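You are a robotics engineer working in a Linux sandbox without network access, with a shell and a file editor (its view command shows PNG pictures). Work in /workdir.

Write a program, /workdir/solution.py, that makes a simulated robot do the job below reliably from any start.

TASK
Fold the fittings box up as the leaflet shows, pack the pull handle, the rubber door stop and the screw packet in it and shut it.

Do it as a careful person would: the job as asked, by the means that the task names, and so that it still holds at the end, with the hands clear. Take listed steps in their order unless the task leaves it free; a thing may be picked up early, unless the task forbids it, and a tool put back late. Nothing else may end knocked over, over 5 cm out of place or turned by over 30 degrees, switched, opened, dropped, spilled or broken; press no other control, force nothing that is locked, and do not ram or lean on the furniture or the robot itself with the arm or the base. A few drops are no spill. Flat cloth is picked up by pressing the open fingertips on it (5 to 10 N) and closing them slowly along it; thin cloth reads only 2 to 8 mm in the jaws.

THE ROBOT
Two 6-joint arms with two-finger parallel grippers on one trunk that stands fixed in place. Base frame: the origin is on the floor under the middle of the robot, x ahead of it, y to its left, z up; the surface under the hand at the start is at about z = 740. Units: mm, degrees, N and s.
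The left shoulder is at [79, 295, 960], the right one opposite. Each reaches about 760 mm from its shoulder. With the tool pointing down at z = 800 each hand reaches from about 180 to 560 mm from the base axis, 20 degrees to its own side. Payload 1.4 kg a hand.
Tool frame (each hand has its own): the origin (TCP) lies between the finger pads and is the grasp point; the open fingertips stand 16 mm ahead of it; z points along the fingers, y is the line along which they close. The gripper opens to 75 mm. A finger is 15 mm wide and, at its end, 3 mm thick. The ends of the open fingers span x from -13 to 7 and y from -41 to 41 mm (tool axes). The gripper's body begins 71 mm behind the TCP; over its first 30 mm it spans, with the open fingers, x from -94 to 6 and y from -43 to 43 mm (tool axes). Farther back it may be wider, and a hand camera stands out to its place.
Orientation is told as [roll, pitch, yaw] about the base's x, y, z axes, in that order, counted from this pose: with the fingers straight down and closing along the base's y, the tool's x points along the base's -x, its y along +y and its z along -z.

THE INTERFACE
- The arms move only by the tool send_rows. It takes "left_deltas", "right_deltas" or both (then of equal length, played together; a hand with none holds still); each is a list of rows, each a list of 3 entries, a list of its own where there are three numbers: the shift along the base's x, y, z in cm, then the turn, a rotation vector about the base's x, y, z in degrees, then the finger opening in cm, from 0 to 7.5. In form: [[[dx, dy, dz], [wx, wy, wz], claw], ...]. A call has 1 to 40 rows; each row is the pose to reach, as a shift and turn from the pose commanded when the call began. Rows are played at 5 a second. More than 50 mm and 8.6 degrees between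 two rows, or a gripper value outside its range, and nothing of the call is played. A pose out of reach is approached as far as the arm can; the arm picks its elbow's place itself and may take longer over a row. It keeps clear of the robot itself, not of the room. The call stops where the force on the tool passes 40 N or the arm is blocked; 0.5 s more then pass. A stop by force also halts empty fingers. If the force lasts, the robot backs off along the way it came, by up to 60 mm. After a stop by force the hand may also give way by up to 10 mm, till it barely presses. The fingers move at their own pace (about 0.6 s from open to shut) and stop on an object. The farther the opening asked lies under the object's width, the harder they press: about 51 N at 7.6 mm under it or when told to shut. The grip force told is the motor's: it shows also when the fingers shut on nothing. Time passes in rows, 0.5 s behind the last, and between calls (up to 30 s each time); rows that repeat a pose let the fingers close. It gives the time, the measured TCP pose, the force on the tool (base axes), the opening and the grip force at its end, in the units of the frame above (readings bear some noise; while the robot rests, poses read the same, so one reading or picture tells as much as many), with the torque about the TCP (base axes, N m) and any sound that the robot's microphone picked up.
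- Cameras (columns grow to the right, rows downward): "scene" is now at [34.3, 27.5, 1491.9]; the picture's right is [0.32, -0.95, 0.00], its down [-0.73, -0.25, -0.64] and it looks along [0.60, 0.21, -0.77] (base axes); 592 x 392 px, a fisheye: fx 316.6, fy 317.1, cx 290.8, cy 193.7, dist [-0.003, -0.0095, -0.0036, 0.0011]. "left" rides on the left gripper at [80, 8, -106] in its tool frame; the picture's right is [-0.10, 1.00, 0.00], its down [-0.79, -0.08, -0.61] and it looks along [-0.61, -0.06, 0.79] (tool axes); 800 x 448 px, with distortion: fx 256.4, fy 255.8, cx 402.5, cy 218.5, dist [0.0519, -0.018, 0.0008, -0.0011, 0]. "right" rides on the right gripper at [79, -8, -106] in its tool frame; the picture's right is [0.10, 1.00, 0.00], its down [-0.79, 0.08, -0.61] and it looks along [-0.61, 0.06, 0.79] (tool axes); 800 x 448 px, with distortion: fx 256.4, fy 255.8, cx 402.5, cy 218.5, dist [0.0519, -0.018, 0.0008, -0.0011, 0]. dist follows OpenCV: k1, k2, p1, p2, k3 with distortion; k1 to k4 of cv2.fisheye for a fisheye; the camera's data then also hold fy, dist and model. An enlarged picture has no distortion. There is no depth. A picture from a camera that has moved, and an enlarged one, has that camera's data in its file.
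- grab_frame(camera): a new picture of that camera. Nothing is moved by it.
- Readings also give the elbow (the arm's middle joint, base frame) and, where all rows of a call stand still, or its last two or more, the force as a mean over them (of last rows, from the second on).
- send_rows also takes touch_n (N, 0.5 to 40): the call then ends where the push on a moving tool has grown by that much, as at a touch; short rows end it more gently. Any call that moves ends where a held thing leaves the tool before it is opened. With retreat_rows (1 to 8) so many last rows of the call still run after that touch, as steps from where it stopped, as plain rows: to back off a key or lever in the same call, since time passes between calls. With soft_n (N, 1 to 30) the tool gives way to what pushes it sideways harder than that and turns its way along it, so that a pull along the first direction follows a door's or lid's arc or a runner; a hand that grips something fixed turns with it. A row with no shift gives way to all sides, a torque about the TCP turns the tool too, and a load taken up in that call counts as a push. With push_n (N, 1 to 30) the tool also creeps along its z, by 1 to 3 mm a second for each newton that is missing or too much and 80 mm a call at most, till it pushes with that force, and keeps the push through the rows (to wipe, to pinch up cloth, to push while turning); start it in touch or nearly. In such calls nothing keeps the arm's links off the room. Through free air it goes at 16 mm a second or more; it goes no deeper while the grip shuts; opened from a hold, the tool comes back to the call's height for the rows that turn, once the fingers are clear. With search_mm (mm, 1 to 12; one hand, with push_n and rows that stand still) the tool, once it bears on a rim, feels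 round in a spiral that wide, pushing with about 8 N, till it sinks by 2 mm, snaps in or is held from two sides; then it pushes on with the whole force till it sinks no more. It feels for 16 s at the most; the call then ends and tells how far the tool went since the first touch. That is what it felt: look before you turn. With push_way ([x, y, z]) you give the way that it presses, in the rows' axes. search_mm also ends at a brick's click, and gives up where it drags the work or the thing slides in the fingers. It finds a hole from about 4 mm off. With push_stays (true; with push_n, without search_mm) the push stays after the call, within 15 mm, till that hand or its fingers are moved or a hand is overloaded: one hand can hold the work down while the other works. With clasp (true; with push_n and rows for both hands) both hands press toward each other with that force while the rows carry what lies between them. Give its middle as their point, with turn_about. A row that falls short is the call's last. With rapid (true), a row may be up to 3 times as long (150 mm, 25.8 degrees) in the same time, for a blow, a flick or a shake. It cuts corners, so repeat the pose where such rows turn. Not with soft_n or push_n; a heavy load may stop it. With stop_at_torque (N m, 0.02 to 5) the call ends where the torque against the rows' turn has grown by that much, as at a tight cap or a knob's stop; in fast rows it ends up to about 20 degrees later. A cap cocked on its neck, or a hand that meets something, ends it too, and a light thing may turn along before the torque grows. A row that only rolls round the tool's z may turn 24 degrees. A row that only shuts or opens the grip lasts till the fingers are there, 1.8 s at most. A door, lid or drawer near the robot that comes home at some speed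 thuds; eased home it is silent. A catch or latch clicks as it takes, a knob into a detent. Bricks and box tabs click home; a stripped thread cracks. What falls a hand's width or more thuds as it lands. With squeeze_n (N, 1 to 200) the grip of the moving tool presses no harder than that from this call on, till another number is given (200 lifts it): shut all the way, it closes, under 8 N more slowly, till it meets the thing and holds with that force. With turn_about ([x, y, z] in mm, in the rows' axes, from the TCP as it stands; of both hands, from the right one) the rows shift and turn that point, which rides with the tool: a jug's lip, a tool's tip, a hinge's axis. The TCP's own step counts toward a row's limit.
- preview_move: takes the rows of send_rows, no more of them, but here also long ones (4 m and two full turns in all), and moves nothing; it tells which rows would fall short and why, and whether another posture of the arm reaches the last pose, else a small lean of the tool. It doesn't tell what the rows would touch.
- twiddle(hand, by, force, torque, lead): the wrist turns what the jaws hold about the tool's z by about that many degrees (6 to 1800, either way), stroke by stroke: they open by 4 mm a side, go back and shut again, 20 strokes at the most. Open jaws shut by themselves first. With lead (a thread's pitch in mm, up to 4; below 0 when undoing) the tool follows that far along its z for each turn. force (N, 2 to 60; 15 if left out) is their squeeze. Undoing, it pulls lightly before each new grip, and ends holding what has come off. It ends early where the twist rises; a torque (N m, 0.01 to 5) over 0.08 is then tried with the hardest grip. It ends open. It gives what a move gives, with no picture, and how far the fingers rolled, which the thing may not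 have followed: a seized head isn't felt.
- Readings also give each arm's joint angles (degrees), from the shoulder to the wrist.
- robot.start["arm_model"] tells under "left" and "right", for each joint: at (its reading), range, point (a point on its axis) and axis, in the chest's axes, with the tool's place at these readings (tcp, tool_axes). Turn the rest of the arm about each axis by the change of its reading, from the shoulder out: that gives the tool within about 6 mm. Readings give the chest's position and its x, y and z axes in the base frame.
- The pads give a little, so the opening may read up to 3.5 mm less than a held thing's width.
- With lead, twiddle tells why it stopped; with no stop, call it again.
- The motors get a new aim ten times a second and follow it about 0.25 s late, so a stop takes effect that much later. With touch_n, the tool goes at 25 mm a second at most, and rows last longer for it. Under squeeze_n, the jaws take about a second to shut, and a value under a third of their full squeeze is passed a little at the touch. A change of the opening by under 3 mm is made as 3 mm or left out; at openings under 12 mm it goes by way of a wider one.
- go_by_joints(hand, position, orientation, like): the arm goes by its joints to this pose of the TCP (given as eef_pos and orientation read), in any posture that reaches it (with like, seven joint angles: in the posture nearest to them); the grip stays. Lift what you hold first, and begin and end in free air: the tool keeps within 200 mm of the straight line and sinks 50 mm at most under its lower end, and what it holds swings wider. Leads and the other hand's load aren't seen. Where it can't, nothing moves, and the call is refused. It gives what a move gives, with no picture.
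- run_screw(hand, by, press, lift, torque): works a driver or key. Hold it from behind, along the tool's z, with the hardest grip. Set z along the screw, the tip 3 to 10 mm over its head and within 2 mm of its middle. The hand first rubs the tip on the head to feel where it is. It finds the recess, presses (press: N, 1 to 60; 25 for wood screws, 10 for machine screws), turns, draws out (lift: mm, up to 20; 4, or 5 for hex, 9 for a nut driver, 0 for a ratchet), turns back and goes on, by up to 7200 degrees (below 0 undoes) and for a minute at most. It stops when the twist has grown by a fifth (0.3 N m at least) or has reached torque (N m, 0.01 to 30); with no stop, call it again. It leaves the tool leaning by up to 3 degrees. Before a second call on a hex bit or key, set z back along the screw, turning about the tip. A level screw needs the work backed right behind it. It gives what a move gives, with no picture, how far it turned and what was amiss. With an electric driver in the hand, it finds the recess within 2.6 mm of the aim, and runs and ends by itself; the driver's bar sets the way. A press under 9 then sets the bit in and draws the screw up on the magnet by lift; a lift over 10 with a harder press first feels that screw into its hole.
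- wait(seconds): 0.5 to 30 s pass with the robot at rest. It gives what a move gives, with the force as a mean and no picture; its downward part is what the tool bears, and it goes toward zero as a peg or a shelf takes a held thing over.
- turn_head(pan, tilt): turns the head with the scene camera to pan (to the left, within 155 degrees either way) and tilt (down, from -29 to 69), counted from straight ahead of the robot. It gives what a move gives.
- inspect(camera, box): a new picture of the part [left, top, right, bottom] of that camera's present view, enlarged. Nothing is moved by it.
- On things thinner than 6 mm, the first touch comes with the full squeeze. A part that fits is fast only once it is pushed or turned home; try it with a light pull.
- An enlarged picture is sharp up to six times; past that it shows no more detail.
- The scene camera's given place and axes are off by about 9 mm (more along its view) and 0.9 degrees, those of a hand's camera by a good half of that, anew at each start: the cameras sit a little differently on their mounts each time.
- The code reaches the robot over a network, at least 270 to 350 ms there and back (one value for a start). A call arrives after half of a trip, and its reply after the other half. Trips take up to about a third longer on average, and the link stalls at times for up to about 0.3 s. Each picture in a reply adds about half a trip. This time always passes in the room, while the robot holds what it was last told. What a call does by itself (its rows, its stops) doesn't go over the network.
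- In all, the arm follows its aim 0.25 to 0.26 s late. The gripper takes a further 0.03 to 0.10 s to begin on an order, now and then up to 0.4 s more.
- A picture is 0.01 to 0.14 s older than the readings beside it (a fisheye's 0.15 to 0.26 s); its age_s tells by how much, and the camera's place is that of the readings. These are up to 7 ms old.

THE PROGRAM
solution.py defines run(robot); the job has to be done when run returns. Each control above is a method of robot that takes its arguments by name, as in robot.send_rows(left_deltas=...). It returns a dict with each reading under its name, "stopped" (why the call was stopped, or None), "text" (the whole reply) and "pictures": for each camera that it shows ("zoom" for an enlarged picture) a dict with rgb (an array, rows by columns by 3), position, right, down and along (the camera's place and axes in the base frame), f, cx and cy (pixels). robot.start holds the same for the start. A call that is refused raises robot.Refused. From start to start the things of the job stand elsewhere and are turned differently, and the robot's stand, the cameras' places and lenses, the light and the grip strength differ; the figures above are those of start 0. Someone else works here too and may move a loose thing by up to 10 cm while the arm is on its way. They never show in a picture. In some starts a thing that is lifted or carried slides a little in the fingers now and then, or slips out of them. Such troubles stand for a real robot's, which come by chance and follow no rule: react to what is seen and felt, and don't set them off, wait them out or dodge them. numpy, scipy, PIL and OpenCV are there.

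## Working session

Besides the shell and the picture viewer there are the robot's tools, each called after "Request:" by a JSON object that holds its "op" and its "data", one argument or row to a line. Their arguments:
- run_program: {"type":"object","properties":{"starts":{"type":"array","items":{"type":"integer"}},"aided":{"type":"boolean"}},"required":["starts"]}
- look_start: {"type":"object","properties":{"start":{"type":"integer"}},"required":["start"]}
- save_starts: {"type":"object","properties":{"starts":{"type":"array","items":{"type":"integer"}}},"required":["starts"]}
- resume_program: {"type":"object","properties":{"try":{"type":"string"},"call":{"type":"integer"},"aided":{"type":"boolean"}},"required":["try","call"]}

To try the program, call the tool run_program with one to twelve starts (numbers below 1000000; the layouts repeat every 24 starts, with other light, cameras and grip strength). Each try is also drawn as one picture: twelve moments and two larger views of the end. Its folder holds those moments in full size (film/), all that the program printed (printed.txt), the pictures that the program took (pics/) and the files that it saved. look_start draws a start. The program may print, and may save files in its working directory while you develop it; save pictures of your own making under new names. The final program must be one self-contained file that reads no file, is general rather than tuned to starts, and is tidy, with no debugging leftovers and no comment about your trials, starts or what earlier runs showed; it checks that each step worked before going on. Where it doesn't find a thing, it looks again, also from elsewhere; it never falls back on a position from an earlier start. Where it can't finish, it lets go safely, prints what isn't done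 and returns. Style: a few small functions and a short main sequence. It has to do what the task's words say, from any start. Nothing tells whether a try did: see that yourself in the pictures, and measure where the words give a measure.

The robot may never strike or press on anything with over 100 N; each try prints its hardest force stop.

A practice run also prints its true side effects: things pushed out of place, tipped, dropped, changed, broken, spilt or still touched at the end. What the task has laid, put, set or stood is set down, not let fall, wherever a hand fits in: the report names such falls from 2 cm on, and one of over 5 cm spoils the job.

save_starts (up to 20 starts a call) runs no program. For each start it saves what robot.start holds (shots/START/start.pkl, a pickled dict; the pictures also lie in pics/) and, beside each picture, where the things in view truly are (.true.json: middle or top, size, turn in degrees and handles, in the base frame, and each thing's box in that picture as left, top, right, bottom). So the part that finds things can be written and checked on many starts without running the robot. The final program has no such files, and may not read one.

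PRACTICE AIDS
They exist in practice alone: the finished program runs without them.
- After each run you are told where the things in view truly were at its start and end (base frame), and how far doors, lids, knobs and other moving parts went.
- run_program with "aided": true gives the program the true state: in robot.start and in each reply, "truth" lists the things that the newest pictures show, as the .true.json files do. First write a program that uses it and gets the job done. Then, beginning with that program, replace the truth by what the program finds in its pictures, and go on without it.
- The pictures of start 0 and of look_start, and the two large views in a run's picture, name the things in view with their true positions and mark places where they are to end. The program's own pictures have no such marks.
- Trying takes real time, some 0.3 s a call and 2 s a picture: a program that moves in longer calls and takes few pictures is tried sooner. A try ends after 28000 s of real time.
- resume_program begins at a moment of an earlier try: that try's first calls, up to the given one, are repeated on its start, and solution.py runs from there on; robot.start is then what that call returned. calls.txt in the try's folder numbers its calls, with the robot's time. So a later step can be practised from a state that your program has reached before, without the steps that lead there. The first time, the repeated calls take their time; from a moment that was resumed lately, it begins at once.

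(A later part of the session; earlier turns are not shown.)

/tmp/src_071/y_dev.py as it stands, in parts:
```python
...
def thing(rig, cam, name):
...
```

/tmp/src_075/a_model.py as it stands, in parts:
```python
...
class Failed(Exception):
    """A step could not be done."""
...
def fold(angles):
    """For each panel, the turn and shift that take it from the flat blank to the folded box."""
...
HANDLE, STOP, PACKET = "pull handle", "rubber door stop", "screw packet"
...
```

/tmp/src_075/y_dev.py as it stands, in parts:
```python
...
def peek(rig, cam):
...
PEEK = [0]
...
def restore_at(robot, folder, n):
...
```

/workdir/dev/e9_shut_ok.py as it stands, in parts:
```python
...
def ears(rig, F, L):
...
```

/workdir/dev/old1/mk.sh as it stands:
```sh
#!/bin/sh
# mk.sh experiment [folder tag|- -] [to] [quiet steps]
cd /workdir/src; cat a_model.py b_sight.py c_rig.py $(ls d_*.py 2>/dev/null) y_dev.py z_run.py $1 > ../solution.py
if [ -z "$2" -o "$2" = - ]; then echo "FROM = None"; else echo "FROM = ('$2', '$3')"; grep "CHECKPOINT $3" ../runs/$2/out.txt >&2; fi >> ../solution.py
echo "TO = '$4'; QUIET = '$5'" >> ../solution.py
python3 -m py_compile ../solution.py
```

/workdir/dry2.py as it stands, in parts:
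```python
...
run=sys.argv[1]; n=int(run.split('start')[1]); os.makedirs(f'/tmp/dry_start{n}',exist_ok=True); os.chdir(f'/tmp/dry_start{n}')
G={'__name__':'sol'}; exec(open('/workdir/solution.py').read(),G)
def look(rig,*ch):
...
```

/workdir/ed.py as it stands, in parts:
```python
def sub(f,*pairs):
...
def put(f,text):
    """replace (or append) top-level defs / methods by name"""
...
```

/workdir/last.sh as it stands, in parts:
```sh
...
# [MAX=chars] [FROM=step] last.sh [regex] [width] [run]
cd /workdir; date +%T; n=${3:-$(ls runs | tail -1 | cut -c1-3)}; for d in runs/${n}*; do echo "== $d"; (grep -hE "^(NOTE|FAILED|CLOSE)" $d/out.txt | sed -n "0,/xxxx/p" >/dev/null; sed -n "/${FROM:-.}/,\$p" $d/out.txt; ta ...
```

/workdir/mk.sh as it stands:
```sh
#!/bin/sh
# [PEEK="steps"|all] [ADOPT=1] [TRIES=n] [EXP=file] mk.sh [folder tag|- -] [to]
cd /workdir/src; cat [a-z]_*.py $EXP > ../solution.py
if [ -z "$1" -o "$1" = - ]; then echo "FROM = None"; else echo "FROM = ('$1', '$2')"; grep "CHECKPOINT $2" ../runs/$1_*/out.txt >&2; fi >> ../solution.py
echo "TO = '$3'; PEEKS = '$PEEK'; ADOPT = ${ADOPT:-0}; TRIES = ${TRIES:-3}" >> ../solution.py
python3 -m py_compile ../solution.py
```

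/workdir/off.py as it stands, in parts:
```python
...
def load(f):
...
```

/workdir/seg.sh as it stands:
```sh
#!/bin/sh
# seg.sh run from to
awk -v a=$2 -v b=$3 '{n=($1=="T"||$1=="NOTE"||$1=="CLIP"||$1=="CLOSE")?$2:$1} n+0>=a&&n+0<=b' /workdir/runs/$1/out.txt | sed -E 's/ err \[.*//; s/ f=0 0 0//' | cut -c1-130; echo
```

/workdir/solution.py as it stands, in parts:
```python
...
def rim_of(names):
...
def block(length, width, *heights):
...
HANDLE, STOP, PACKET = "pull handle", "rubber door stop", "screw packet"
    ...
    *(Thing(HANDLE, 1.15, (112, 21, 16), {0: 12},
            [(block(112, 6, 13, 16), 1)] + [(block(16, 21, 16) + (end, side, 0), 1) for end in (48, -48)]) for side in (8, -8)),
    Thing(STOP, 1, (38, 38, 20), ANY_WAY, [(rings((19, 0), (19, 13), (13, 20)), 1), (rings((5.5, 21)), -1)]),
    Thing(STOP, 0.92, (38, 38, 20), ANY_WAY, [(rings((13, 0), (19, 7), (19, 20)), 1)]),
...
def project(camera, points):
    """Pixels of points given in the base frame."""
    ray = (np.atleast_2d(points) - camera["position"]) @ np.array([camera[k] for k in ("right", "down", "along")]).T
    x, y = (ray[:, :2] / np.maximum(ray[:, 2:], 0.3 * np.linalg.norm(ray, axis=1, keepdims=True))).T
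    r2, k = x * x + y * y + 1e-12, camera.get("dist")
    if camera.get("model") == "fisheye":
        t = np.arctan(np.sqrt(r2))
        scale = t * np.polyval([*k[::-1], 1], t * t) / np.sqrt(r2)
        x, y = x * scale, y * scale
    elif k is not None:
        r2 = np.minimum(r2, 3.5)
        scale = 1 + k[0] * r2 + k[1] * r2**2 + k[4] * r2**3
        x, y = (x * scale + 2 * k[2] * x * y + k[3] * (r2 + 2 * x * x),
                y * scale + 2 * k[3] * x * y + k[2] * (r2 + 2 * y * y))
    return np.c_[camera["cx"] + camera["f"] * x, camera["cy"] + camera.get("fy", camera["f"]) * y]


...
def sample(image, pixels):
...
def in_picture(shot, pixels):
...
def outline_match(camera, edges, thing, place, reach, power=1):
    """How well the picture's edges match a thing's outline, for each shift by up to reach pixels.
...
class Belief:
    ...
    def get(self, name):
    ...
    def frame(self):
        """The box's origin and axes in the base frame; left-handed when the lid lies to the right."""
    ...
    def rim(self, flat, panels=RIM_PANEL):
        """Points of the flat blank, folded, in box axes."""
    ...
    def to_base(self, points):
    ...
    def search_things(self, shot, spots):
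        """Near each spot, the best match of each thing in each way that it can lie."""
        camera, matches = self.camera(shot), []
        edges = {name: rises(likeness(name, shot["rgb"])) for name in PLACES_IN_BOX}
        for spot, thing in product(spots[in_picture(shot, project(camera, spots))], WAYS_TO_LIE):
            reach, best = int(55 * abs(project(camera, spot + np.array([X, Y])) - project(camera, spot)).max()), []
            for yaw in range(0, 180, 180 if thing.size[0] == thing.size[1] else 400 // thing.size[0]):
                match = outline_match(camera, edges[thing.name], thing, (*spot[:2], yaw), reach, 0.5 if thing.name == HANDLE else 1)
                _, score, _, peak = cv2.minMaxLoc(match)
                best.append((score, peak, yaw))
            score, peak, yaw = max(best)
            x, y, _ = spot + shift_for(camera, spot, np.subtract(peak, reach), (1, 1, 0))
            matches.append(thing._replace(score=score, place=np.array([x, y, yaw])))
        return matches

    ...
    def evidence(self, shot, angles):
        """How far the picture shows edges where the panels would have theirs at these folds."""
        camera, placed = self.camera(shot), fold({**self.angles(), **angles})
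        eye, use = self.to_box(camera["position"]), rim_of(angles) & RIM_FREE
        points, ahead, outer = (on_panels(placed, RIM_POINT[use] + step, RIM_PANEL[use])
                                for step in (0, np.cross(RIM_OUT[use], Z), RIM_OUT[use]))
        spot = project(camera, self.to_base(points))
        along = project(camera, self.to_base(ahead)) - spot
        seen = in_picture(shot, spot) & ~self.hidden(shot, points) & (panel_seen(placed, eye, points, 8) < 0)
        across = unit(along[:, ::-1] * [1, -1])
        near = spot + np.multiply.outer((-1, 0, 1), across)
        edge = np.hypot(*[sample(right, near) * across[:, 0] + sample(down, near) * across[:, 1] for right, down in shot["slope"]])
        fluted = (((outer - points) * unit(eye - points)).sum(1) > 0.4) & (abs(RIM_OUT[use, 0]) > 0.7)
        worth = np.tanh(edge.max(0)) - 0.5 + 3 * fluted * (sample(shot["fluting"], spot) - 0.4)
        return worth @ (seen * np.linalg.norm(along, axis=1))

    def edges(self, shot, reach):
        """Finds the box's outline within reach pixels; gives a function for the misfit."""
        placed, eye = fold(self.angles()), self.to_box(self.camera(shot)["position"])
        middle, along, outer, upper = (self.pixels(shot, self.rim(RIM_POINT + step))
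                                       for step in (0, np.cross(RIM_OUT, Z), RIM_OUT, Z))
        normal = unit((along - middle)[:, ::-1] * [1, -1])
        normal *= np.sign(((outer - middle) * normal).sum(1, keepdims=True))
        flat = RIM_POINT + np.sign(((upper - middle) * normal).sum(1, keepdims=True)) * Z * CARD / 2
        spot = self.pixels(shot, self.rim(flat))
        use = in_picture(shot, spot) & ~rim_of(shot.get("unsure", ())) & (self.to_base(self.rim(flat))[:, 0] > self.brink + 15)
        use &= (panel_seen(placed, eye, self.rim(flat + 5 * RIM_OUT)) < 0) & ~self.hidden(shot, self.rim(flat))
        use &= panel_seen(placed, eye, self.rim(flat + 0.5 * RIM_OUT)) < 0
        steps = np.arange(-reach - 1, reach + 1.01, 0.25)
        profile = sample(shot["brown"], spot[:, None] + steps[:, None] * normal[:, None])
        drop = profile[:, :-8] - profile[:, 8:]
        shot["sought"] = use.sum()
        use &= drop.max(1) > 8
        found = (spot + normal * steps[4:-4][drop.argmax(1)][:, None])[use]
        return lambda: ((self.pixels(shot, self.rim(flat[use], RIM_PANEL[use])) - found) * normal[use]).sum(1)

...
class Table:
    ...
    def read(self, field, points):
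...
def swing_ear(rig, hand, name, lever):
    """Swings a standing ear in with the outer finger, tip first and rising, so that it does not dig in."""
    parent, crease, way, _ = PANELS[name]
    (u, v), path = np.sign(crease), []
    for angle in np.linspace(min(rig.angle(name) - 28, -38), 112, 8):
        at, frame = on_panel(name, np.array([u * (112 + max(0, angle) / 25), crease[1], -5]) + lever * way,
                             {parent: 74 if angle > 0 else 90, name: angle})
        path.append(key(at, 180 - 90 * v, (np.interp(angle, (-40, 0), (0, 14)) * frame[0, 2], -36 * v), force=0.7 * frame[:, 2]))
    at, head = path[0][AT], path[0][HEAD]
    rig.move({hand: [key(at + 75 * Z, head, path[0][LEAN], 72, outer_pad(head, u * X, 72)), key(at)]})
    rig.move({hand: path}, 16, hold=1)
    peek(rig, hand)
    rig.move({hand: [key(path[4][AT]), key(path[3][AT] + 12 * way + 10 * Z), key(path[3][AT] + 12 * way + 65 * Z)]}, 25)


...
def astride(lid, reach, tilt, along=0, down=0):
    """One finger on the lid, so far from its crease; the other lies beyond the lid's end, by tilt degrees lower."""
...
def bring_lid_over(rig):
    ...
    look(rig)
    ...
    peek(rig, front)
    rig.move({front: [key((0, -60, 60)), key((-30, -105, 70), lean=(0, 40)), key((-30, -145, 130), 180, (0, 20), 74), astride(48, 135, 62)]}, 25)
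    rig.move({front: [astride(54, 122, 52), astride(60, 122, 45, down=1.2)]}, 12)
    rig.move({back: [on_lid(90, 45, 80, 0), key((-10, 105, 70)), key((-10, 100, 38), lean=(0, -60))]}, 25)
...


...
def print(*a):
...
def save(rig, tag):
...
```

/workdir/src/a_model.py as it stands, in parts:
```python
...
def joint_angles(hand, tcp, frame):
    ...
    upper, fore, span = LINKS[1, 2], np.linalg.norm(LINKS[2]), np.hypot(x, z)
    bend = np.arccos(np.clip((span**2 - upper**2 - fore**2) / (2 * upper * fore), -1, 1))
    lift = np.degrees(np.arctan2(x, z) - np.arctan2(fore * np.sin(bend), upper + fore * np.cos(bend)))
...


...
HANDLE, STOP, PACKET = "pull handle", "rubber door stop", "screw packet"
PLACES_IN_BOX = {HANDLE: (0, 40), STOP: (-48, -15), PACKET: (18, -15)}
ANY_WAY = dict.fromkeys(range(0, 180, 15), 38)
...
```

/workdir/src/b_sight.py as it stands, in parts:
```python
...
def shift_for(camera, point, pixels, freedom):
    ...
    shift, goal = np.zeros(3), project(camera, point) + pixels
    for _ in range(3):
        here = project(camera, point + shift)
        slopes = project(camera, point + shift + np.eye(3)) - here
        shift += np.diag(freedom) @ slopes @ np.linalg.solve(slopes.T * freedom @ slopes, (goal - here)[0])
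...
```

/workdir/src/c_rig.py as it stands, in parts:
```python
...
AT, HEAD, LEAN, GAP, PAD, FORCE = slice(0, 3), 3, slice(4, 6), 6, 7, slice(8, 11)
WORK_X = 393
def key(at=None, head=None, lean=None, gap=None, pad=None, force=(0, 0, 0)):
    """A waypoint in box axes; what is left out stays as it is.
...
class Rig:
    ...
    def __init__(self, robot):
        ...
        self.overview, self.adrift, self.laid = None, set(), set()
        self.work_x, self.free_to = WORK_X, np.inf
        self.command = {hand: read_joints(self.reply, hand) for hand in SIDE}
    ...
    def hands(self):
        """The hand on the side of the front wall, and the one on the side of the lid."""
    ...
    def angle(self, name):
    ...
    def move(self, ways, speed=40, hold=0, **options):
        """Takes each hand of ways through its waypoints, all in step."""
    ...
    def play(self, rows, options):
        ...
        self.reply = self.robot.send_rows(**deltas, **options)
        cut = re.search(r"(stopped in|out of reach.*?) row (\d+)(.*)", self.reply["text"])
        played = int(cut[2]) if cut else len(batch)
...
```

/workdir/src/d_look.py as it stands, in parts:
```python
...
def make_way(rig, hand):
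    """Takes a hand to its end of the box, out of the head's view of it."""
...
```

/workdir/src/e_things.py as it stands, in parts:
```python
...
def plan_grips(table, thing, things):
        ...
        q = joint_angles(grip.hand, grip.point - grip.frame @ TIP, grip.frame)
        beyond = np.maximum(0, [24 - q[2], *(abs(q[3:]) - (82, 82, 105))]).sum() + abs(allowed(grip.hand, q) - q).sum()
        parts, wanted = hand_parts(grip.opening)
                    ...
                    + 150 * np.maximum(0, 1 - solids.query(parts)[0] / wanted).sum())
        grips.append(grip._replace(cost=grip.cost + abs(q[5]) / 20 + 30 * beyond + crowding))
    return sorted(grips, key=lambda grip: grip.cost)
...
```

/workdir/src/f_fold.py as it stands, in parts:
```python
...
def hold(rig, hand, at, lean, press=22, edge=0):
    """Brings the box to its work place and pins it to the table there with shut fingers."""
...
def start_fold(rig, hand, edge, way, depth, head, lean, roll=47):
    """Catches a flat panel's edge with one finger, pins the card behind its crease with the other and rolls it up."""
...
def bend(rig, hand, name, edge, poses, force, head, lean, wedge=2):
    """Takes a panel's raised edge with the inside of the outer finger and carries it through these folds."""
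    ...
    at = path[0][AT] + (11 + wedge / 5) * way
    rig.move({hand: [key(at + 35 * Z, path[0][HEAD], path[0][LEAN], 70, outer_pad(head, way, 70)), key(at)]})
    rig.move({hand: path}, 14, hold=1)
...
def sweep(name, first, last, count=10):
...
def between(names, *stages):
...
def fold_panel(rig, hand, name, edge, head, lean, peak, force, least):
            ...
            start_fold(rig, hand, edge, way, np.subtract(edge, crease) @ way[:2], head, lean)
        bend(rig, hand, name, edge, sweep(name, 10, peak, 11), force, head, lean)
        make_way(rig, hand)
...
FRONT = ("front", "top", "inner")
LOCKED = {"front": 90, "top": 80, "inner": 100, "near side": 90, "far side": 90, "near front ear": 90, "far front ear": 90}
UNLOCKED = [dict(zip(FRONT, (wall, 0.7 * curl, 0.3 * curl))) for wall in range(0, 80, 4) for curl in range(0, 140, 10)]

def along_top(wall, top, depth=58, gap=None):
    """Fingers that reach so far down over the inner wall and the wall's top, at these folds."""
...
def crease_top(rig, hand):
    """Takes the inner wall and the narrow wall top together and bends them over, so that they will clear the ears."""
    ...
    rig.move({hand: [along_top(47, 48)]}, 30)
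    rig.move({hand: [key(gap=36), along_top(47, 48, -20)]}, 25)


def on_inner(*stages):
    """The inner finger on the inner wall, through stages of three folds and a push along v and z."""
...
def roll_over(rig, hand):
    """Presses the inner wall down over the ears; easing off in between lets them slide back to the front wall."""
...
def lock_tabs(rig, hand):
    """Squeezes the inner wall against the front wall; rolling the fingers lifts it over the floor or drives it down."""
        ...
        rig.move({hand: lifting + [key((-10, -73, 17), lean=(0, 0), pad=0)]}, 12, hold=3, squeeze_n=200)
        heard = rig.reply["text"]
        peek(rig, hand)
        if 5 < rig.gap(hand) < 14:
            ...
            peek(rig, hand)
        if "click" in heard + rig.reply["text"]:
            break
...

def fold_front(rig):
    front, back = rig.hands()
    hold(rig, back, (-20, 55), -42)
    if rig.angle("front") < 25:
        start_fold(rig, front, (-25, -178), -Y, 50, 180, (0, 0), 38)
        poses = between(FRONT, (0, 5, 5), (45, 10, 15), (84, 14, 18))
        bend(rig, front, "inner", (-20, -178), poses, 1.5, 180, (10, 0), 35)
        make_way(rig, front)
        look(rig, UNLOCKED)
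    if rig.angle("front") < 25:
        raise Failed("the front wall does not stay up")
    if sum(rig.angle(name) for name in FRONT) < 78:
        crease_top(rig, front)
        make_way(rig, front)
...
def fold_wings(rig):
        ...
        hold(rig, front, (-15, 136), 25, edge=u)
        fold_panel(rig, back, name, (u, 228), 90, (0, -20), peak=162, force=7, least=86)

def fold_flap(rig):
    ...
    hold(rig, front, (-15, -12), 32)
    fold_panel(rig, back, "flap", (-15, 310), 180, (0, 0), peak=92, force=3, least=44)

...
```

```bash
cd /workdir; ./seg.sh 079_start16 143 176 | sed 's/o=180 0/o=/'; ./seg.sh 079_start16 193 213
```

```text
143 l at=-18 -103 112 o=180 10 -5 d=2 -1 1 F=0 1 2 g=36
144 l at=0 -205 115 o= 0 d=0 0 0 F=5 0 0 g=36
   T 145 front=39 top=42 inner=11 nfe=74 | saw front=44(39) top=35(42) inner=15(11) fit 1.00
146 l at=-10 -130 64 o= 0 d=-1 1 1 F=0 2 -2 g=66
147 l at=-10 -57 41 o= 0 d=-1 13 15 f=0 -2 -8 F=0 -5 -17 g=66
   T 148 front=83 top=66 inner=27 fs=81 ffe=116 ns=81 nfe=116 
149 l at=-10 -43 61 o= 0 d=1 -3 0 f=0 0 -2 F=0 1 0 g=66
   T 150 front=77 top=71 inner=23 fs=84 ffe=92 ns=84 nfe=91 
151 l at=-10 -49 31 o= 0 d=1 1 -5 f=0 -2 -9 F=0 -2 -7 g=66
   T 152 front=88 top=81 inner=73 fs=89 ffe=89 ns=89 
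153 l at=-10 -56 22 o= 0 d=-2 -3 -9 f=0 -5 -4 F=-2 -6 -5 g=66
   T 154 top=84 inner=82 
155 l at=-10 -71 22 o= 0 d=0 4 -5 f=0 -4 -2 F=1 -7 0 g=9
   T 156 front=90 top=69 inner=111 x=400 y=94 
157 l at=-10 -73 17 o= 0 d=0 -8 -1 F=4 5 -1 g=8
   T 158 top=71 inner=109 
159 l at=-10 -73 17 o= -14 d=-2 -14 -3 f=0 -8 -8 F=3 1 -7 g=16
   T 160 top=78 inner=103 
161 l at=-10 -73 17 o= 0 d=-1 -8 -1 F=2 5 -1 g=8
   T 162 top=72 inner=109 
163 l at=-10 -73 17 o= -18 d=-3 -12 3 f=0 -8 -8 F=0 1 -8 g=16
   T 164 top=78 inner=102 back=2 tilt=2 
165 l at=-10 -73 17 o= 0 d=-1 -8 -1 F=5 5 0 g=8
   T 166 top=71 inner=109 
167 l at=-10 -73 17 o= -22 d=-2 -14 2 f=0 -8 -8 F=0 1 -10 g=19
   T 168 top=77 inner=104 
169 l at=-10 -73 17 o= 0 d=0 -8 -1 F=6 5 -1 g=9
   T 170 top=72 inner=109 
171 l at=-10 -73 17 o= -22 d=-2 -14 3 f=0 -8 -8 F=0 2 -9 g=19
   T 172 top=77 inner=103 
173 l at=-10 -73 17 o= 0 d=0 -2 0 F=-5 -3 1 g=36
174 l at=0 -205 115 o= 0 d=2 0 2 F=-1 0 2 g=36
   T 175 top=75 back=0 tilt=0 | saw front=90 top=80(75) inner=100(104) ns=90 fs=90 nfe=90 ffe=90 fit 0.99
176 r at=0 335 115 o=181 0 0 d=1 -1 2 F=1 0 3 g=0

   T 193 fw=90 | saw fw=92 fit 0.93
194 r at=-90 228 13 o=90 2 -20 d=-2 0 -1 F=0 -1 -2 g=55
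195 r at=-90 228 3 o=90 2 -20 d=0 4 -2 f=4 0 -23 F=4 0 -26 g=44
196 r at=-94 228 3 o=94 -23 -21 d=-3 3 -2 f=2 0 -18 F=4 -1 -19 g=37
197 r at=-94 228 3 o=99 -45 -22 d=-2 2 -1 f=0 0 -14 F=4 0 -15 g=35
198 r at=-90 228 48 o=90 0 -20 d=0 0 0 F=-4 1 1 g=56
199 r at=-147 228 2 o=90 2 -20 d=-3 3 -1 F=0 0 -3 g=70
200 r at=-70 228 12 o=90 0 -20 d=-2 -1 -3 f=2 0 -7 F=6 -1 -4 g=70
201 r at=-121 228 85 o=90 0 -20 d=2 0 0 F=0 -1 2 g=70
202 r at=0 335 115 o=90 0 0 d=-1 1 -1 F=5 -1 0 g=70
   T 203 nw=87 | saw nw=84 fit 0.97
204 r at=-147 228 2 o=90 2 -20 d=-5 5 -1 F=0 -2 -6 g=70
205 r at=-70 228 12 o=90 0 -20 d=14 0 -8 f=2 0 -7 F=3 -1 -1 g=70
206 r at=-121 228 85 o=90 0 -20 d=2 2 -1 F=0 -1 3 g=70
207 r at=0 335 115 o=90 0 0 d=0 1 0 F=4 0 0 g=70
   T 208 nw=68 | saw nw=66 fit 0.96
209 r at=-147 228 2 o=90 2 -20 d=-7 3 0 F=1 -3 -6 g=70
210 r at=-70 228 12 o=90 0 -20 d=13 1 -7 f=2 0 -7 F=3 -1 -2 g=70
211 r at=-121 228 85 o=90 0 -20 d=2 2 -1 F=0 0 2 g=70
212 r at=0 335 115 o=90 0 0 d=0 -1 -2 F=5 0 1 g=70
   T 213  | saw nw=66 fit 0.97
```

```bash
cd /workdir; grep -h "NOTE 39\|NOTE 304" runs/079_start17/out.txt | cut -c1-330; ./seg.sh 079_start17 30 58 | grep -v NOTE; ./seg.sh 079_start17 301 334 | grep -v NOTE; grep -A1 "^30[2-6] " runs/079_start17/out.txt | grep near
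```

```text
NOTE 39 ['stopped in row 7 (right hand): the arm was blocked; the commanded pose is now the measured one']
NOTE 304 ['stopped in row 6 (left hand): the force on the tool passed its limit at 40 N (the readings are from after the stop); the commanded pose is now the measured one']
31 r at=207 -261 77 o=131 31 -20 d=-8 0 -13 F=5 1 0 g=75
33 r at=221 -266 36 o=131 31 -20 d=1 0 -1 F=5 -1 0 g=70
35 r at=240 -278 8 o=131 31 -20 d=3 1 2 F=3 -1 -2 g=70
36 r at=240 -278 8 o=131 31 -20 d=14 0 20 F=1 0 0 g=28
40 r at=207 -261 85 o=131 31 -20 d=-5 -1 7 F=3 0 1 g=0
41 r at=-224 -463 250 o=176 0 0 d=0 -1 0 F=2 -3 2 g=0
   T 42  | saw  fit 1.00
47 r at=178 -241 67 o=134 30 -31 d=-1 1 -1 F=-1 0 -2 g=75
49 r at=191 -251 28 o=134 30 -31 d=-1 -1 -1 F=8 1 -2 g=72
51 r at=210 -269 2 o=134 30 -31 d=-2 -1 1 F=7 0 -3 g=69
52 r at=210 -269 2 o=134 30 -31 d=5 2 3 F=1 0 -2 g=39
53 r at=178 -241 85 o=134 30 -31 d=-1 1 4 F=1 3 2 g=39
54 r at=76 -309 85 o=176 31 -2 d=-1 -2 -1 F=-5 0 1 g=39
55 r at=76 -309 1 o=176 31 -2 d=3 1 4 F=0 1 -4 g=39
56 r at=76 -309 1 o=176 31 -2 d=-2 1 -1 F=0 0 -4 g=55
57 r at=76 -309 85 o=176 31 -2 d=1 0 2 F=0 1 2 g=55
58 r at=-225 -463 250 o=176 0 0 d=-1 2 0 F=2 -3 3 g=55

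302 l at=197 402 81 o=179 14 0 d=-1 0 -11 F=9 0 0 g=75
CLIP 304 left [ 0.9 82.8 12.6 73.1  2.3 -0.9]
304 l at=209 402 36 o=179 12 0 d=-22 1 -30 F=-6 0 -1 g=69
CLIP 306 left [ 0.4 87.  12.6 73.1  2.4 -0.2]
306 l at=228 404 2 o=179 12 0 d=-39 -3 0 F=5 -1 -6 g=69
CLIP 307 left [ 0.8 87.5 12.6 66.4  1.   1.5]
307 l at=211 404 1 o=180 12 0 d=-17 1 4 F=6 0 -7 g=33
309 l at=197 402 85 o=179 14 0 d=9 -2 18 F=-8 1 0 g=32
310 l at=-48 -15 212 o=181 17 -6 d=-1 -1 -4 F=4 -7 3 g=32
311 l at=-48 -15 4 o=180 12 0 d=-4 5 6 F=-1 0 -8 g=32
312 l at=-48 -15 4 o=180 12 0 d=-3 9 7 F=5 -8 -5 g=48
313 l at=-48 -15 212 o=181 17 -6 d=1 -1 4 F=5 -7 4 g=48
314 l at=-139 563 250 o=179 0 0 d=-1 3 0 F=2 2 3 g=48
   T 315 y=-102 | saw  fit 1.00
321 r at=127 -204 81 o=179 12 0 d=-2 2 -2 F=5 1 -1 g=74
323 r at=134 -203 36 o=179 12 0 d=-2 -1 -3 F=0 0 -1 g=70
325 r at=141 -204 2 o=179 12 0 d=0 1 -1 F=6 0 -2 g=70
326 r at=141 -204 2 o=179 12 0 d=3 0 -1 F=4 0 -1 g=39
327 r at=127 -204 85 o=179 12 0 d=2 0 1 F=0 0 3 g=39
328 r at=18 -15 107 o=180 12 0 d=-2 1 1 F=-5 -1 1 g=39
329 r at=18 -15 4 o=180 12 0 d=-2 -2 7 F=2 -1 -9 g=39
330 r at=18 -15 4 o=180 12 0 d=-3 0 -1 F=-1 0 -4 g=55
331 r at=18 -15 107 o=180 12 0 d=3 0 1 F=0 0 2 g=55
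332 r at=-150 -374 250 o=179 0 0 d=-2 -1 -1 F=2 -3 1 g=55
   T 333  | saw  fit 1.00

   near 0.65 [7. 0.]
   near 0.50 [12.  2.]
```

```bash
cd /workdir; python3 - <<'E'
from ed import *
sub('a','(2 * upper * fore), -1, 1))','(2 * upper * fore), -1, 0.994))','STOP: (-48, -15), PACKET: (18, -15)','STOP: (-53, -15), PACKET: (24, -15)')
sub('e','[24 - q[2], *(abs','[3 * (24 - q[2]), *(abs','''        grips.append(grip._replace(cost=grip.cost + abs(q[5]) / 20 + 30 * beyond + crowding))''','''        strain = abs(q[5]) / 20 + 1.5 * max(0, 48 - q[2]) + 30 * beyond
        grips.append(grip._replace(cost=grip.cost + strain + crowding))''')
sub('f','key(at + 35 * Z, path[0][HEAD]','key(at + 70 * Z, path[0][HEAD]','''    for _ in range(3):
        if rig.angle(name) >= least:
            return''','''    for more in (0, 5, 10):
        if rig.angle(name) >= least:
            return''','sweep(name, 10, peak, 11), force,','sweep(name, 10, peak + more, 11), force,','peak=162, force=7, least=86','peak=168, force=8, least=84','peak=92, force=3, least=44','peak=93, force=3, least=40')
E
cat > /tmp/x.py <<'E'
def run(robot):
    rig=restore_at(robot,'079',174); PEEK[0]=1; front=rig.hands()[0]
    rig.move({front: [key((0, -60, 115), 92, (0, 48), 60, 0), key((0, -60, 63))]})
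    rig.move({front: [key((0, -60, 52)), key(force=-12 * Z)]}, 12); peek(rig,front)
    for f in (18,24,30):
        rig.move({front: [key(force=-f * Z)]}, 12, hold=2); peek(rig,front)
    make_way(rig,front); peek(rig,'scene')
E
EXP=/tmp/x.py ./mk.sh - -
```

```text
(no output)
```

Request:
{"op": "resume_program", "data": {
  "try": "079_start16",
  "call": 174,
  "aided": true
}}

```text
start 16: the program ran to its end; ended at 477 s after 11 calls; force stops 0; side effects: fit box is still touched; picture: runs/080_start16/film.png
truly, at the start (base frame, mm): fittings box middle [404.0, 161.0, 741.0], turned 176.0 degrees; pull handle middle [454.0, 377.0, 750.0], turned 19.0 degrees; fittings box inside top [404.0, 159.0, 743.0], turned 176.0 degrees; rubber door stop middle [410.0, 481.0, 750.0], turned 89.0 degrees; screw packet middle [599.0, -309.0, 750.0], turned -8.0 degrees; fittings box right lid wing middle [275.0, -31.0, 741.0], turned to 0.0 degrees (shut 90.0, open 0.0); fittings box right back ear middle [272.0, 69.0, 741.0], turned to 0.0 degrees (shut 90.0, open 0.0); fittings box inner wall middle [415.0, 317.0, 741.0], turned to -0.0 degrees (shut 90.0, open 0.0); fittings box right front ear middle [285.0, 271.0, 741.0], turned to -0.0 degrees (shut 90.0, open 0.0); fittings box wall top middle [413.0, 290.0, 741.0], turned to -0.0 degrees (shut 90.0, open 0.0); fittings box front wall middle [411.0, 262.0, 741.0], turned to -0.0 degrees (shut 90.0, open 0.0); fittings box lid middle [391.0, -36.0, 741.0], turned to 0.0 degrees (shut 90.0, open 0.0); fittings box back wall middle [397.0, 60.0, 741.0], turned to -0.0 degrees (shut 90.0, open 0.0); fittings box lid flap middle [385.0, -127.0, 741.0], turned to 0.0 degrees (shut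 90.0, open 0.0); fittings box right side middle [278.0, 169.0, 741.0], turned to 0.0 degrees (shut 90.0, open 0.0); electric cross screwdriver middle [484.0, 570.0, 899.0], turned -90.0 degrees
truly, at the end (base frame, mm): fittings box middle [401.0, 94.0, 741.0], turned 177.0 degrees; pull handle middle [454.0, 377.0, 750.0], turned 19.0 degrees; fittings box inside top [401.0, 92.0, 743.0], turned 177.0 degrees; rubber door stop middle [410.0, 481.0, 750.0], turned 89.0 degrees; fittings box back wall middle [396.0, -8.0, 742.0], turned to 0.0 degrees (shut 90.0, open 0.0); fittings box right back ear middle [323.0, 26.0, 766.0], turned to 93.1 degrees (shut 90.0, open 0.0); fittings box left back ear middle [471.0, 15.0, 766.0], turned to 87.5 degrees (shut 90.0, open 0.0); fittings box right side middle [299.0, 99.0, 766.0], turned to 89.2 degrees (shut 90.0, open 0.0); fittings box lid middle [390.0, -103.0, 742.0], turned to -0.0 degrees (shut 90.0, open 0.0); fittings box left side middle [503.0, 88.0, 766.0], turned to 89.2 degrees (shut 90.0, open 0.0); fittings box wall top middle [405.0, 167.0, 791.0], turned to 89.7 degrees (shut 90.0, open 0.0); fittings box inner wall middle [405.0, 163.0, 766.0], turned to 89.5 degrees (shut 90.0, open 0.0); fittings box front wall middle [405.0, 170.0, 766.0], turned to 89.4 degrees (shut 90.0, open 0.0); fittings box right front ear middle [332.0, 171.0, 766.0], turned to 89.6 degrees (shut 90.0, open 0.0); fittings box right lid wing middle [275.0, -100.0, 742.0], turned to 0.0 degrees (shut 90.0, open 0.0); fittings box left lid wing middle [506.0, -113.0, 742.0], turned to 0.0 degrees (shut 90.0, open 0.0)
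truly, parts that move: fittings box right lid wing turns from 90 (shut) to 0 (open) degrees: 0 at the start, 0 to 0 on the way, 0 at the end; fittings box right back ear turns from 90 (shut) to 0 (open) degrees: 0 at the start, -12.4 to 167.9 on the way, 93.1 at the end; fittings box inner wall turns from 90 (shut) to 0 (open) degrees: -0 at the start, -0 to 110.7 on the way, 89.5 at the end; fittings box right front ear turns from 90 (shut) to 0 (open) degrees: -0 at the start, -12.4 to 138.5 on the way, 89.6 at the end; fittings box wall top turns from 90 (shut) to 0 (open) degrees: -0 at the start, -0.3 to 89.7 on the way, 89.7 at the end; fittings box front wall turns from 90 (shut) to 0 (open) degrees: -0 at the start, -0.1 to 90.5 on the way, 89.4 at the end; fittings box lid turns from 90 (shut) to 0 (open) degrees: 0 at the start, -0.1 to 0 on the way, -0 at the end; fittings box back wall turns from 90 (shut) to 0 (open) degrees: -0 at the start, -0 to 2.2 on the way, 0 at the end
```

```bash
cd /workdir; cut -c1-200 runs/080_start16/out.txt
```

```text
175 l at=0 -60 63 o=92 0 48 d=-2 1 -2 f=0 0 0 F=0 1 -3 g=60
NOTE 176 ['heard: click, click']
176 l at=0 -60 52 o=92 0 48 d=-3 0 2 f=0 0 -12 F=6 -1 -17 g=60
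   T 177 front=90 top=79 inner=100 fs=89 ffe=90 fbe=88 ns=89 nfe=90 nbe=93 x=401 y=93 yaw=-3 
178 l at=-0 -60 52 o=92 0 48 d=-3 0 2 f=0 0 -18 F=4 0 -18 g=60
   T 179  
180 l at=-1 -60 52 o=92 0 48 d=-3 0 -2 f=0 0 -24 F=2 -1 -27 g=60
   T 181 top=86 inner=93 
182 l at=-1 -59 52 o=92 -1 48 d=-3 -1 -2 f=0 0 -30 F=-1 0 -26 g=60
   T 183 top=90 inner=90 
184 l at=0 -205 115 o=92 0 0 d=1 1 1 f=0 0 0 F=0 0 2 g=60
   T 185  
```

```bash
cd /workdir; python3 - <<'E'
from ed import *
sub('c','self.work_x, self.free_to = WORK_X, np.inf','self.work_x, self.free_to, self.clicked = WORK_X, np.inf, False','''        cut = re.search(''','''        self.clicked |= "click" in self.reply["text"]
        cut = re.search(''')
sub('f','''        heard = rig.reply["text"]
''','','if "click" in heard + rig.reply["text"]:','if rig.clicked:')
put('f','''def fold_front(rig):
    front, back = rig.hands()
    hold(rig, back, (-20, 55), -42)
    if rig.angle("front") < 25:
        raise_front(rig, front)
    if sum(rig.angle(name) for name in FRONT) < 78:
        crease_top(rig, front)
    if rig.angle("front") < 90:
        tuck_front(rig, front)
    bear_on_front(rig, front, 27)
    if not rig.clicked:
        raise Failed("the front wall's tabs did not click home")
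''')
sub('f','''def fold_front(rig):''','''def tuck_front(rig, hand):
    if roll_over(rig, hand):
        lock_tabs(rig, hand)
    make_way(rig, hand)
    look(rig, [LOCKED] + [{**{name: rig.angle(name) for name in LOCKED}, **folds} for folds in UNLOCKED])
    if rig.angle("front") < 90:
        raise Failed("the front wall's tabs are not in their slots")


def bear_on_front(rig, hand, force):
    """Presses the front wall's top down with both fingers."""
    rig.move({hand: [key((0, -60, 115), 92, (0, 48), 60, 0), key((0, -60, 63))]})
    rig.move({hand: [key((0, -60, 52)), key(force=-force * Z)]}, 12, hold=2)


def fold_front(rig):''','''def along_top(''','''def raise_front(rig, hand):
    """Lifts the three front panels as one and bends them up against the ears."""
    start_fold(rig, hand, (-25, -178), -Y, 50, 180, (0, 0), 38)
    bend(rig, hand, "inner", (-20, -178), between(FRONT, (0, 5, 5), (45, 10, 15), (84, 14, 18)), 1.5, 180, (10, 0), 35)
    make_way(rig, hand)
    look(rig, UNLOCKED)
    if rig.angle("front") < 25:
        raise Failed("the front wall does not stay up")


def along_top(''','''along_top(47, 48, -20)]}, 25)
''','''along_top(47, 48, -20)]}, 25)
    make_way(rig, hand)
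    look(rig, UNLOCKED)
''')
sub('g','''    rig.move({front: [key((0, -60, 115), 92, (0, 48), 60, 0), key((0, -60, 63))]})
    rig.move({front: [key((0, -60, 52)), key(force=-12 * Z)]}, 12)
''','''    bear_on_front(rig, front, 12)
''')
E
ADOPT=0 PEEK="fold_front shut" TRIES=3 ./mk.sh - -; python3 dry2.py 078_start13 0 0 | tail -4; sed -n 1,30p findtest.py | cut -c1-220; cat /tmp/ft | tr '\n' ' ' | cut -c1-700
```

```text
('hold', 1203) 23 3 [453.0, 371.0, 959.0] [-0.0, -198.0, 114.0, 94.0, 0.0, 1.0]
('bear_on_front', 1434) 26 11 [444.0, 362.0, 991.0] [-30.0, -129.0, 144.0, 111.0, 0.0, 38.0]
('bring_lid_over', 1548) 41 11 [448.0, 337.0, 944.0] [-30.0, -115.0, 85.0, 114.0, 0.0, 35.0]
['CLOSE 196 17']
"""findtest.py run:n ... ; n = the Table picture, the two zooms follow"""
from off import *
import types
def rigat(r,n):
    L=[load(f'runs/{r}/shots/{k:03d}.pkl') for k in range(n,n+3)]; rig=Rig.__new__(Rig); rig.belief=bel(L[0]); it=iter(L)
    rig.belief.brink=pickle.load(open(f'runs/{r}/ck_calibrate.pkl','rb'))[1].get('brink',0)
    rig.shoot=lambda *a:next(it); rig.robot=types.SimpleNamespace(n=n,T={k:v for s in L for k,v in s['T'].items()}); return rig
if __name__=='__main__':
  from multiprocessing import Pool
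  def one(a):
    r,n=a.split(':'); rig=rigat(r,int(n)); t=Table(rig); t0=time.time(); FOUND.clear()
    try: f=find_things(rig,t,[])
    except Exception as e: print(a,'ERR',e,[(n[:4],round(max(m.score for m in SCORES if m.name==n),2)) for n in PLACES_IN_BOX]); return
    t1=time.time(); G=[plan_grips(t,x,f)[0] for x in f]
    print('       ',a,f'{t1-t0:.1f}s {time.time()-t1:.1f}s',*[f'{g.hand[0]} c{g.cost:.0f} p{g.pitch} h{head_and_lean(g.frame)[0]:.0f} o{g.opening:.0f} {"W"*int(t.in_the_way(g.thing))};' for g in G],flush=True)
  for a in sys.argv[1:]: one(a)
074_start4:62 074_start6:64 074_start8:62 074_start13:60 074_start14:62 071_start2:301 071_start2:27 071_start9:27 071_start9:42 071_start9:290 071_start18:27 071_start18:42 071_start19:394 071_start10:328 071_start3:308 055_start1:27 
```

```bash
cd /workdir; grep -c bear_on_front src/f_fold.py src/g_shut.py; sed -i 's/it=iter(L)$/it=iter(L); rig.work_x=393/' findtest.py; python3 findtest.py 079_start17:27 075_start1:27 075_start3:27 075_start20:27 078_start7:27 079_start23:278 079_start16:27 2>&1 | cut -c1-170
```

```text
src/f_fold.py:2
src/g_shut.py:1
   found 27 pull [493,395,177] 0.87/0.49 e12 rubb [598,312,0] 0.88/0.43 e12 scre [693,-254,138] 0.82/0.21 e17
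        079_start17:27 8.6s 0.6s l c1 p12 h177 o46 ; l c9 p20 h210 o68 ; r c53 p43 h134 o70 W;
   found 27 pull [580,308,147] 0.81/0.41 e7 rubb [439,264,0] 0.89/0.50 e7 scre [679,-90,36] 0.93/0.24 e5
        075_start1:27 8.5s 0.6s l c9 p12 h147 o46 ; l c0 p12 h165 o68 W; r c39 p50 h216 o70 W;
   found 27 pull [518,171,90] 0.85/0.58 e4 rubb [352,220,0] 0.89/0.47 e4 scre [747,-395,96] 0.72/0.41 e3
        075_start3:27 8.6s 0.6s l c4 p12 h90 o46 W; l c0 p12 h165 o68 W; r c95 p50 h186 o75 ;
   found 27 pull [640,168,120] 0.83/0.39 e8 rubb [599,315,0] 0.87/0.43 e7 scre [640,-38,102] 0.77/0.35 e8
        075_start20:27 8.4s 0.7s l c60 p12 h117 o46 W; l c8 p20 h180 o68 ; r c72 p43 h192 o75 W;
   found 27 pull [642,199,3] 0.84/0.52 e3 rubb [464,341,0] 0.88/0.49 e2 scre [672,-352,18] 0.76/0.31 e2
        078_start7:27 8.5s 0.5s l c24 p28 h183 o46 W; l c0 p12 h180 o68 ; r c31 p36 h198 o70 ;
   found 278 pull [390,-51,0] 0.85/0.41 e4 rubb [719,318,0] 0.80/0.48 e3 scre [533,-298,0] 0.93/0.09 e4
        079_start23:278 8.4s 0.6s r c26 p12 h180 o46 W; l c56 p50 h150 o68 ; r c0 p12 h180 o70 ;
   found 27 pull [444,377,21] 0.90/0.61 e10 rubb [399,482,0] 0.78/0.45 e11 scre [599,-306,174] 0.72/0.23 e3
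        079_start16:27 8.2s 0.6s l c0 p12 h201 o46 ; l c16 p12 h210 o68 ; r c19 p20 h174 o70 ;
```

```bash
cd /workdir; python3 - <<'E'
from ed import *
s=open('src/a_model.py').read()
if not s.startswith('"""'):
    open('src/a_model.py','w').write('''"""Folds the fittings box, packs the pull handle, the door stop and the screw packet in it and shuts it.

The flat blank, whose shape is known, serves to calibrate the arms and cameras. Then one hand pins the card while the
other folds it, and the head's camera checks each fold. Units: mm, degrees, N."""
'''+s)
E
cat > final.sh <<'E'
#!/bin/sh
cd /workdir; python3 - <<'P'
import glob,re
parts=[open(f).read().strip('\n') for f in sorted(glob.glob('src/[a-x]_*.py'))]
s='\n\n\n'.join(parts)+'\n'
s=re.sub(r'^ *peek\(.*\)\n','',s,flags=re.M)
open('solution.py','w').write(s)
P
python3 -m py_compile solution.py; wc -l solution.py; grep -n "peek\|print(\|open(\|truth" solution.py
E
chmod +x final.sh; ./final.sh; python3 - <<'E'
import ast,re,collections
s=open('/workdir/solution.py').read(); t=ast.parse(s)
words=collections.Counter(re.findall(r'\w+',s))
print('once:',[n.name for n in ast.walk(t) if isinstance(n,(ast.FunctionDef,ast.ClassDef)) and words[n.name]<2],[n.id for n in ast.walk(t) if isinstance(n,ast.Name) and isinstance(n.ctx,ast.Store) and words[n.id]<2])
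for f in ast.walk(t):
    if isinstance(f,ast.FunctionDef):
        st={n.id for n in ast.walk(f) if isinstance(n,ast.Name) and isinstance(n.ctx,ast.Store)}|{a.arg for a in f.args.args}; ld={n.id for n in ast.walk(f) if isinstance(n,ast.Name) and isinstance(n.ctx,ast.Load)}
        if st-ld-{'_','self'}: print(f.name,st-ld-{'_','self'})
        if f.end_lineno-f.lineno>22: print('long',f.name,f.end_lineno-f.lineno)
print([(i+1,len(l)) for i,l in enumerate(s.split('\n')) if len(l)>125])
E
```

```text
1605 solution.py
1604:        print(f"Not done from '{step.__name__}' on: {trouble}")
once: [] []
long move 23
[(212, 128), (485, 132), (513, 131), (527, 127), (549, 127), (1300, 129), (1533, 145)]
```

```bash
cd /workdir; python3 - <<'E'
from ed import *
sub('a','''            [(block(112, 6, 13, 16), 1)] + [(block(16, 21, 16) + (end, side, 0), 1) for end in (48, -48)]) for side in (8, -8)),''','''            [(block(112, 6, 13, 16), 1)] + [(block(16, 21, 16) + (end, side, 0), 1) for end in (48, -48)])
      for side in (8, -8)),''')
sub('b','''            for yaw in range(0, 180, 180 if thing.size[0] == thing.size[1] else 400 // thing.size[0]):
                match = outline_match(camera, edges[thing.name], thing, (*spot[:2], yaw), reach, 0.5 if thing.name == HANDLE else 1)''','''            power = 0.5 if thing.name == HANDLE else 1
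            for yaw in range(0, 180, 180 if thing.size[0] == thing.size[1] else 400 // thing.size[0]):
                match = outline_match(camera, edges[thing.name], thing, (*spot[:2], yaw), reach, power)''',
'''sample(down, near) * across[:, 1] for right, down in shot["slope"]])''','''sample(down, near) * across[:, 1]
                          for right, down in shot["slope"]])''',
'''        use = in_picture(shot, spot) & ~rim_of(shot.get("unsure", ())) & (self.to_base(self.rim(flat))[:, 0] > self.brink + 15)
''','''        use = in_picture(shot, spot) & ~rim_of(shot.get("unsure", ()))
        use &= self.to_base(self.rim(flat))[:, 0] > self.brink + 15
''')
sub('f','''        path.append(key(at, 180 - 90 * v, (np.interp(angle, (-40, 0), (0, 14)) * frame[0, 2], -36 * v), force=0.7 * frame[:, 2]))''','''        lean = np.interp(angle, (-40, 0), (0, 14)) * frame[0, 2], -36 * v
        path.append(key(at, 180 - 90 * v, lean, force=0.7 * frame[:, 2]))''')
sub('g','''key((-30, -145, 130), 180, (0, 20), 74), astride(48, 135, 62)]}, 25)''','''key((-30, -145, 130), 180, (0, 20), 74),
                      astride(48, 135, 62)]}, 25)''')
E
./final.sh; cp solution.py /tmp/final_a.py; cat > ends.py <<'E'
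"""ends.py run... : for each try, the program's own picture after packing and its last one"""
import glob,sys,cv2,numpy as np,json
from PIL import Image
ims=[]
for d in sorted(sum((glob.glob(f'runs/{r}_start*') for r in sys.argv[1:]),[])):
    Z=sorted(glob.glob(d+'/pics/*_zoom.png')); print(d[5:],open(d+'/printed.txt').read()[-300:].strip() or '-',end='; ')
    for f in Z[-2:]:
        im=np.array(Image.open(f).convert('RGB')); c=json.load(open(f[:-3]+'json')); b=im[...,0].astype(int)-im[...,2]
        P=lambda p:(lambda r:np.array([c['cx']+c['f']*r@c['right']/(r@c['along']),c['cy']+c['f']*r@c['down']/(r@c['along'])]))(np.subtract(p,c['position']))
        m=1 if np.dot(np.subtract((393,0,740),c['position']),c['right'])<0 else -1
        x,y=P((400,-85*m,765)); h=int(c['f']*150/850)
        t=cv2.resize(cv2.getRectSubPix(im,(2*h,2*h),(float(x),float(y))),(230,230),interpolation=cv2.INTER_AREA); cv2.putText(t,d.split('start')[1],(3,16),0,.55,(255,255,0),2); ims.append(t)
ims+=[ims[0]*0]*(-len(ims)%6)
Image.fromarray(np.vstack([np.hstack(ims[k:k+6]) for k in range(0,len(ims),6)])).save('m.png')
E
cat runs/079_start15/pics/$(ls runs/079_start15/pics | grep zoom.json | tail -1) | tr -d ' \n' | cut -c1-400
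```

```text
1611 solution.py
1610:        print(f"Not done from '{step.__name__}' on: {trouble}")
{"position":[24.3,-0.0,1476.0],"right":[-0.0009,-1.0,0.0],"down":[-0.883,0.0008,-0.4694],"along":[0.4694,-0.0004,-0.883],"f":729.3,"cx":319.1,"cy":241.0,"age_s":0.216}
```

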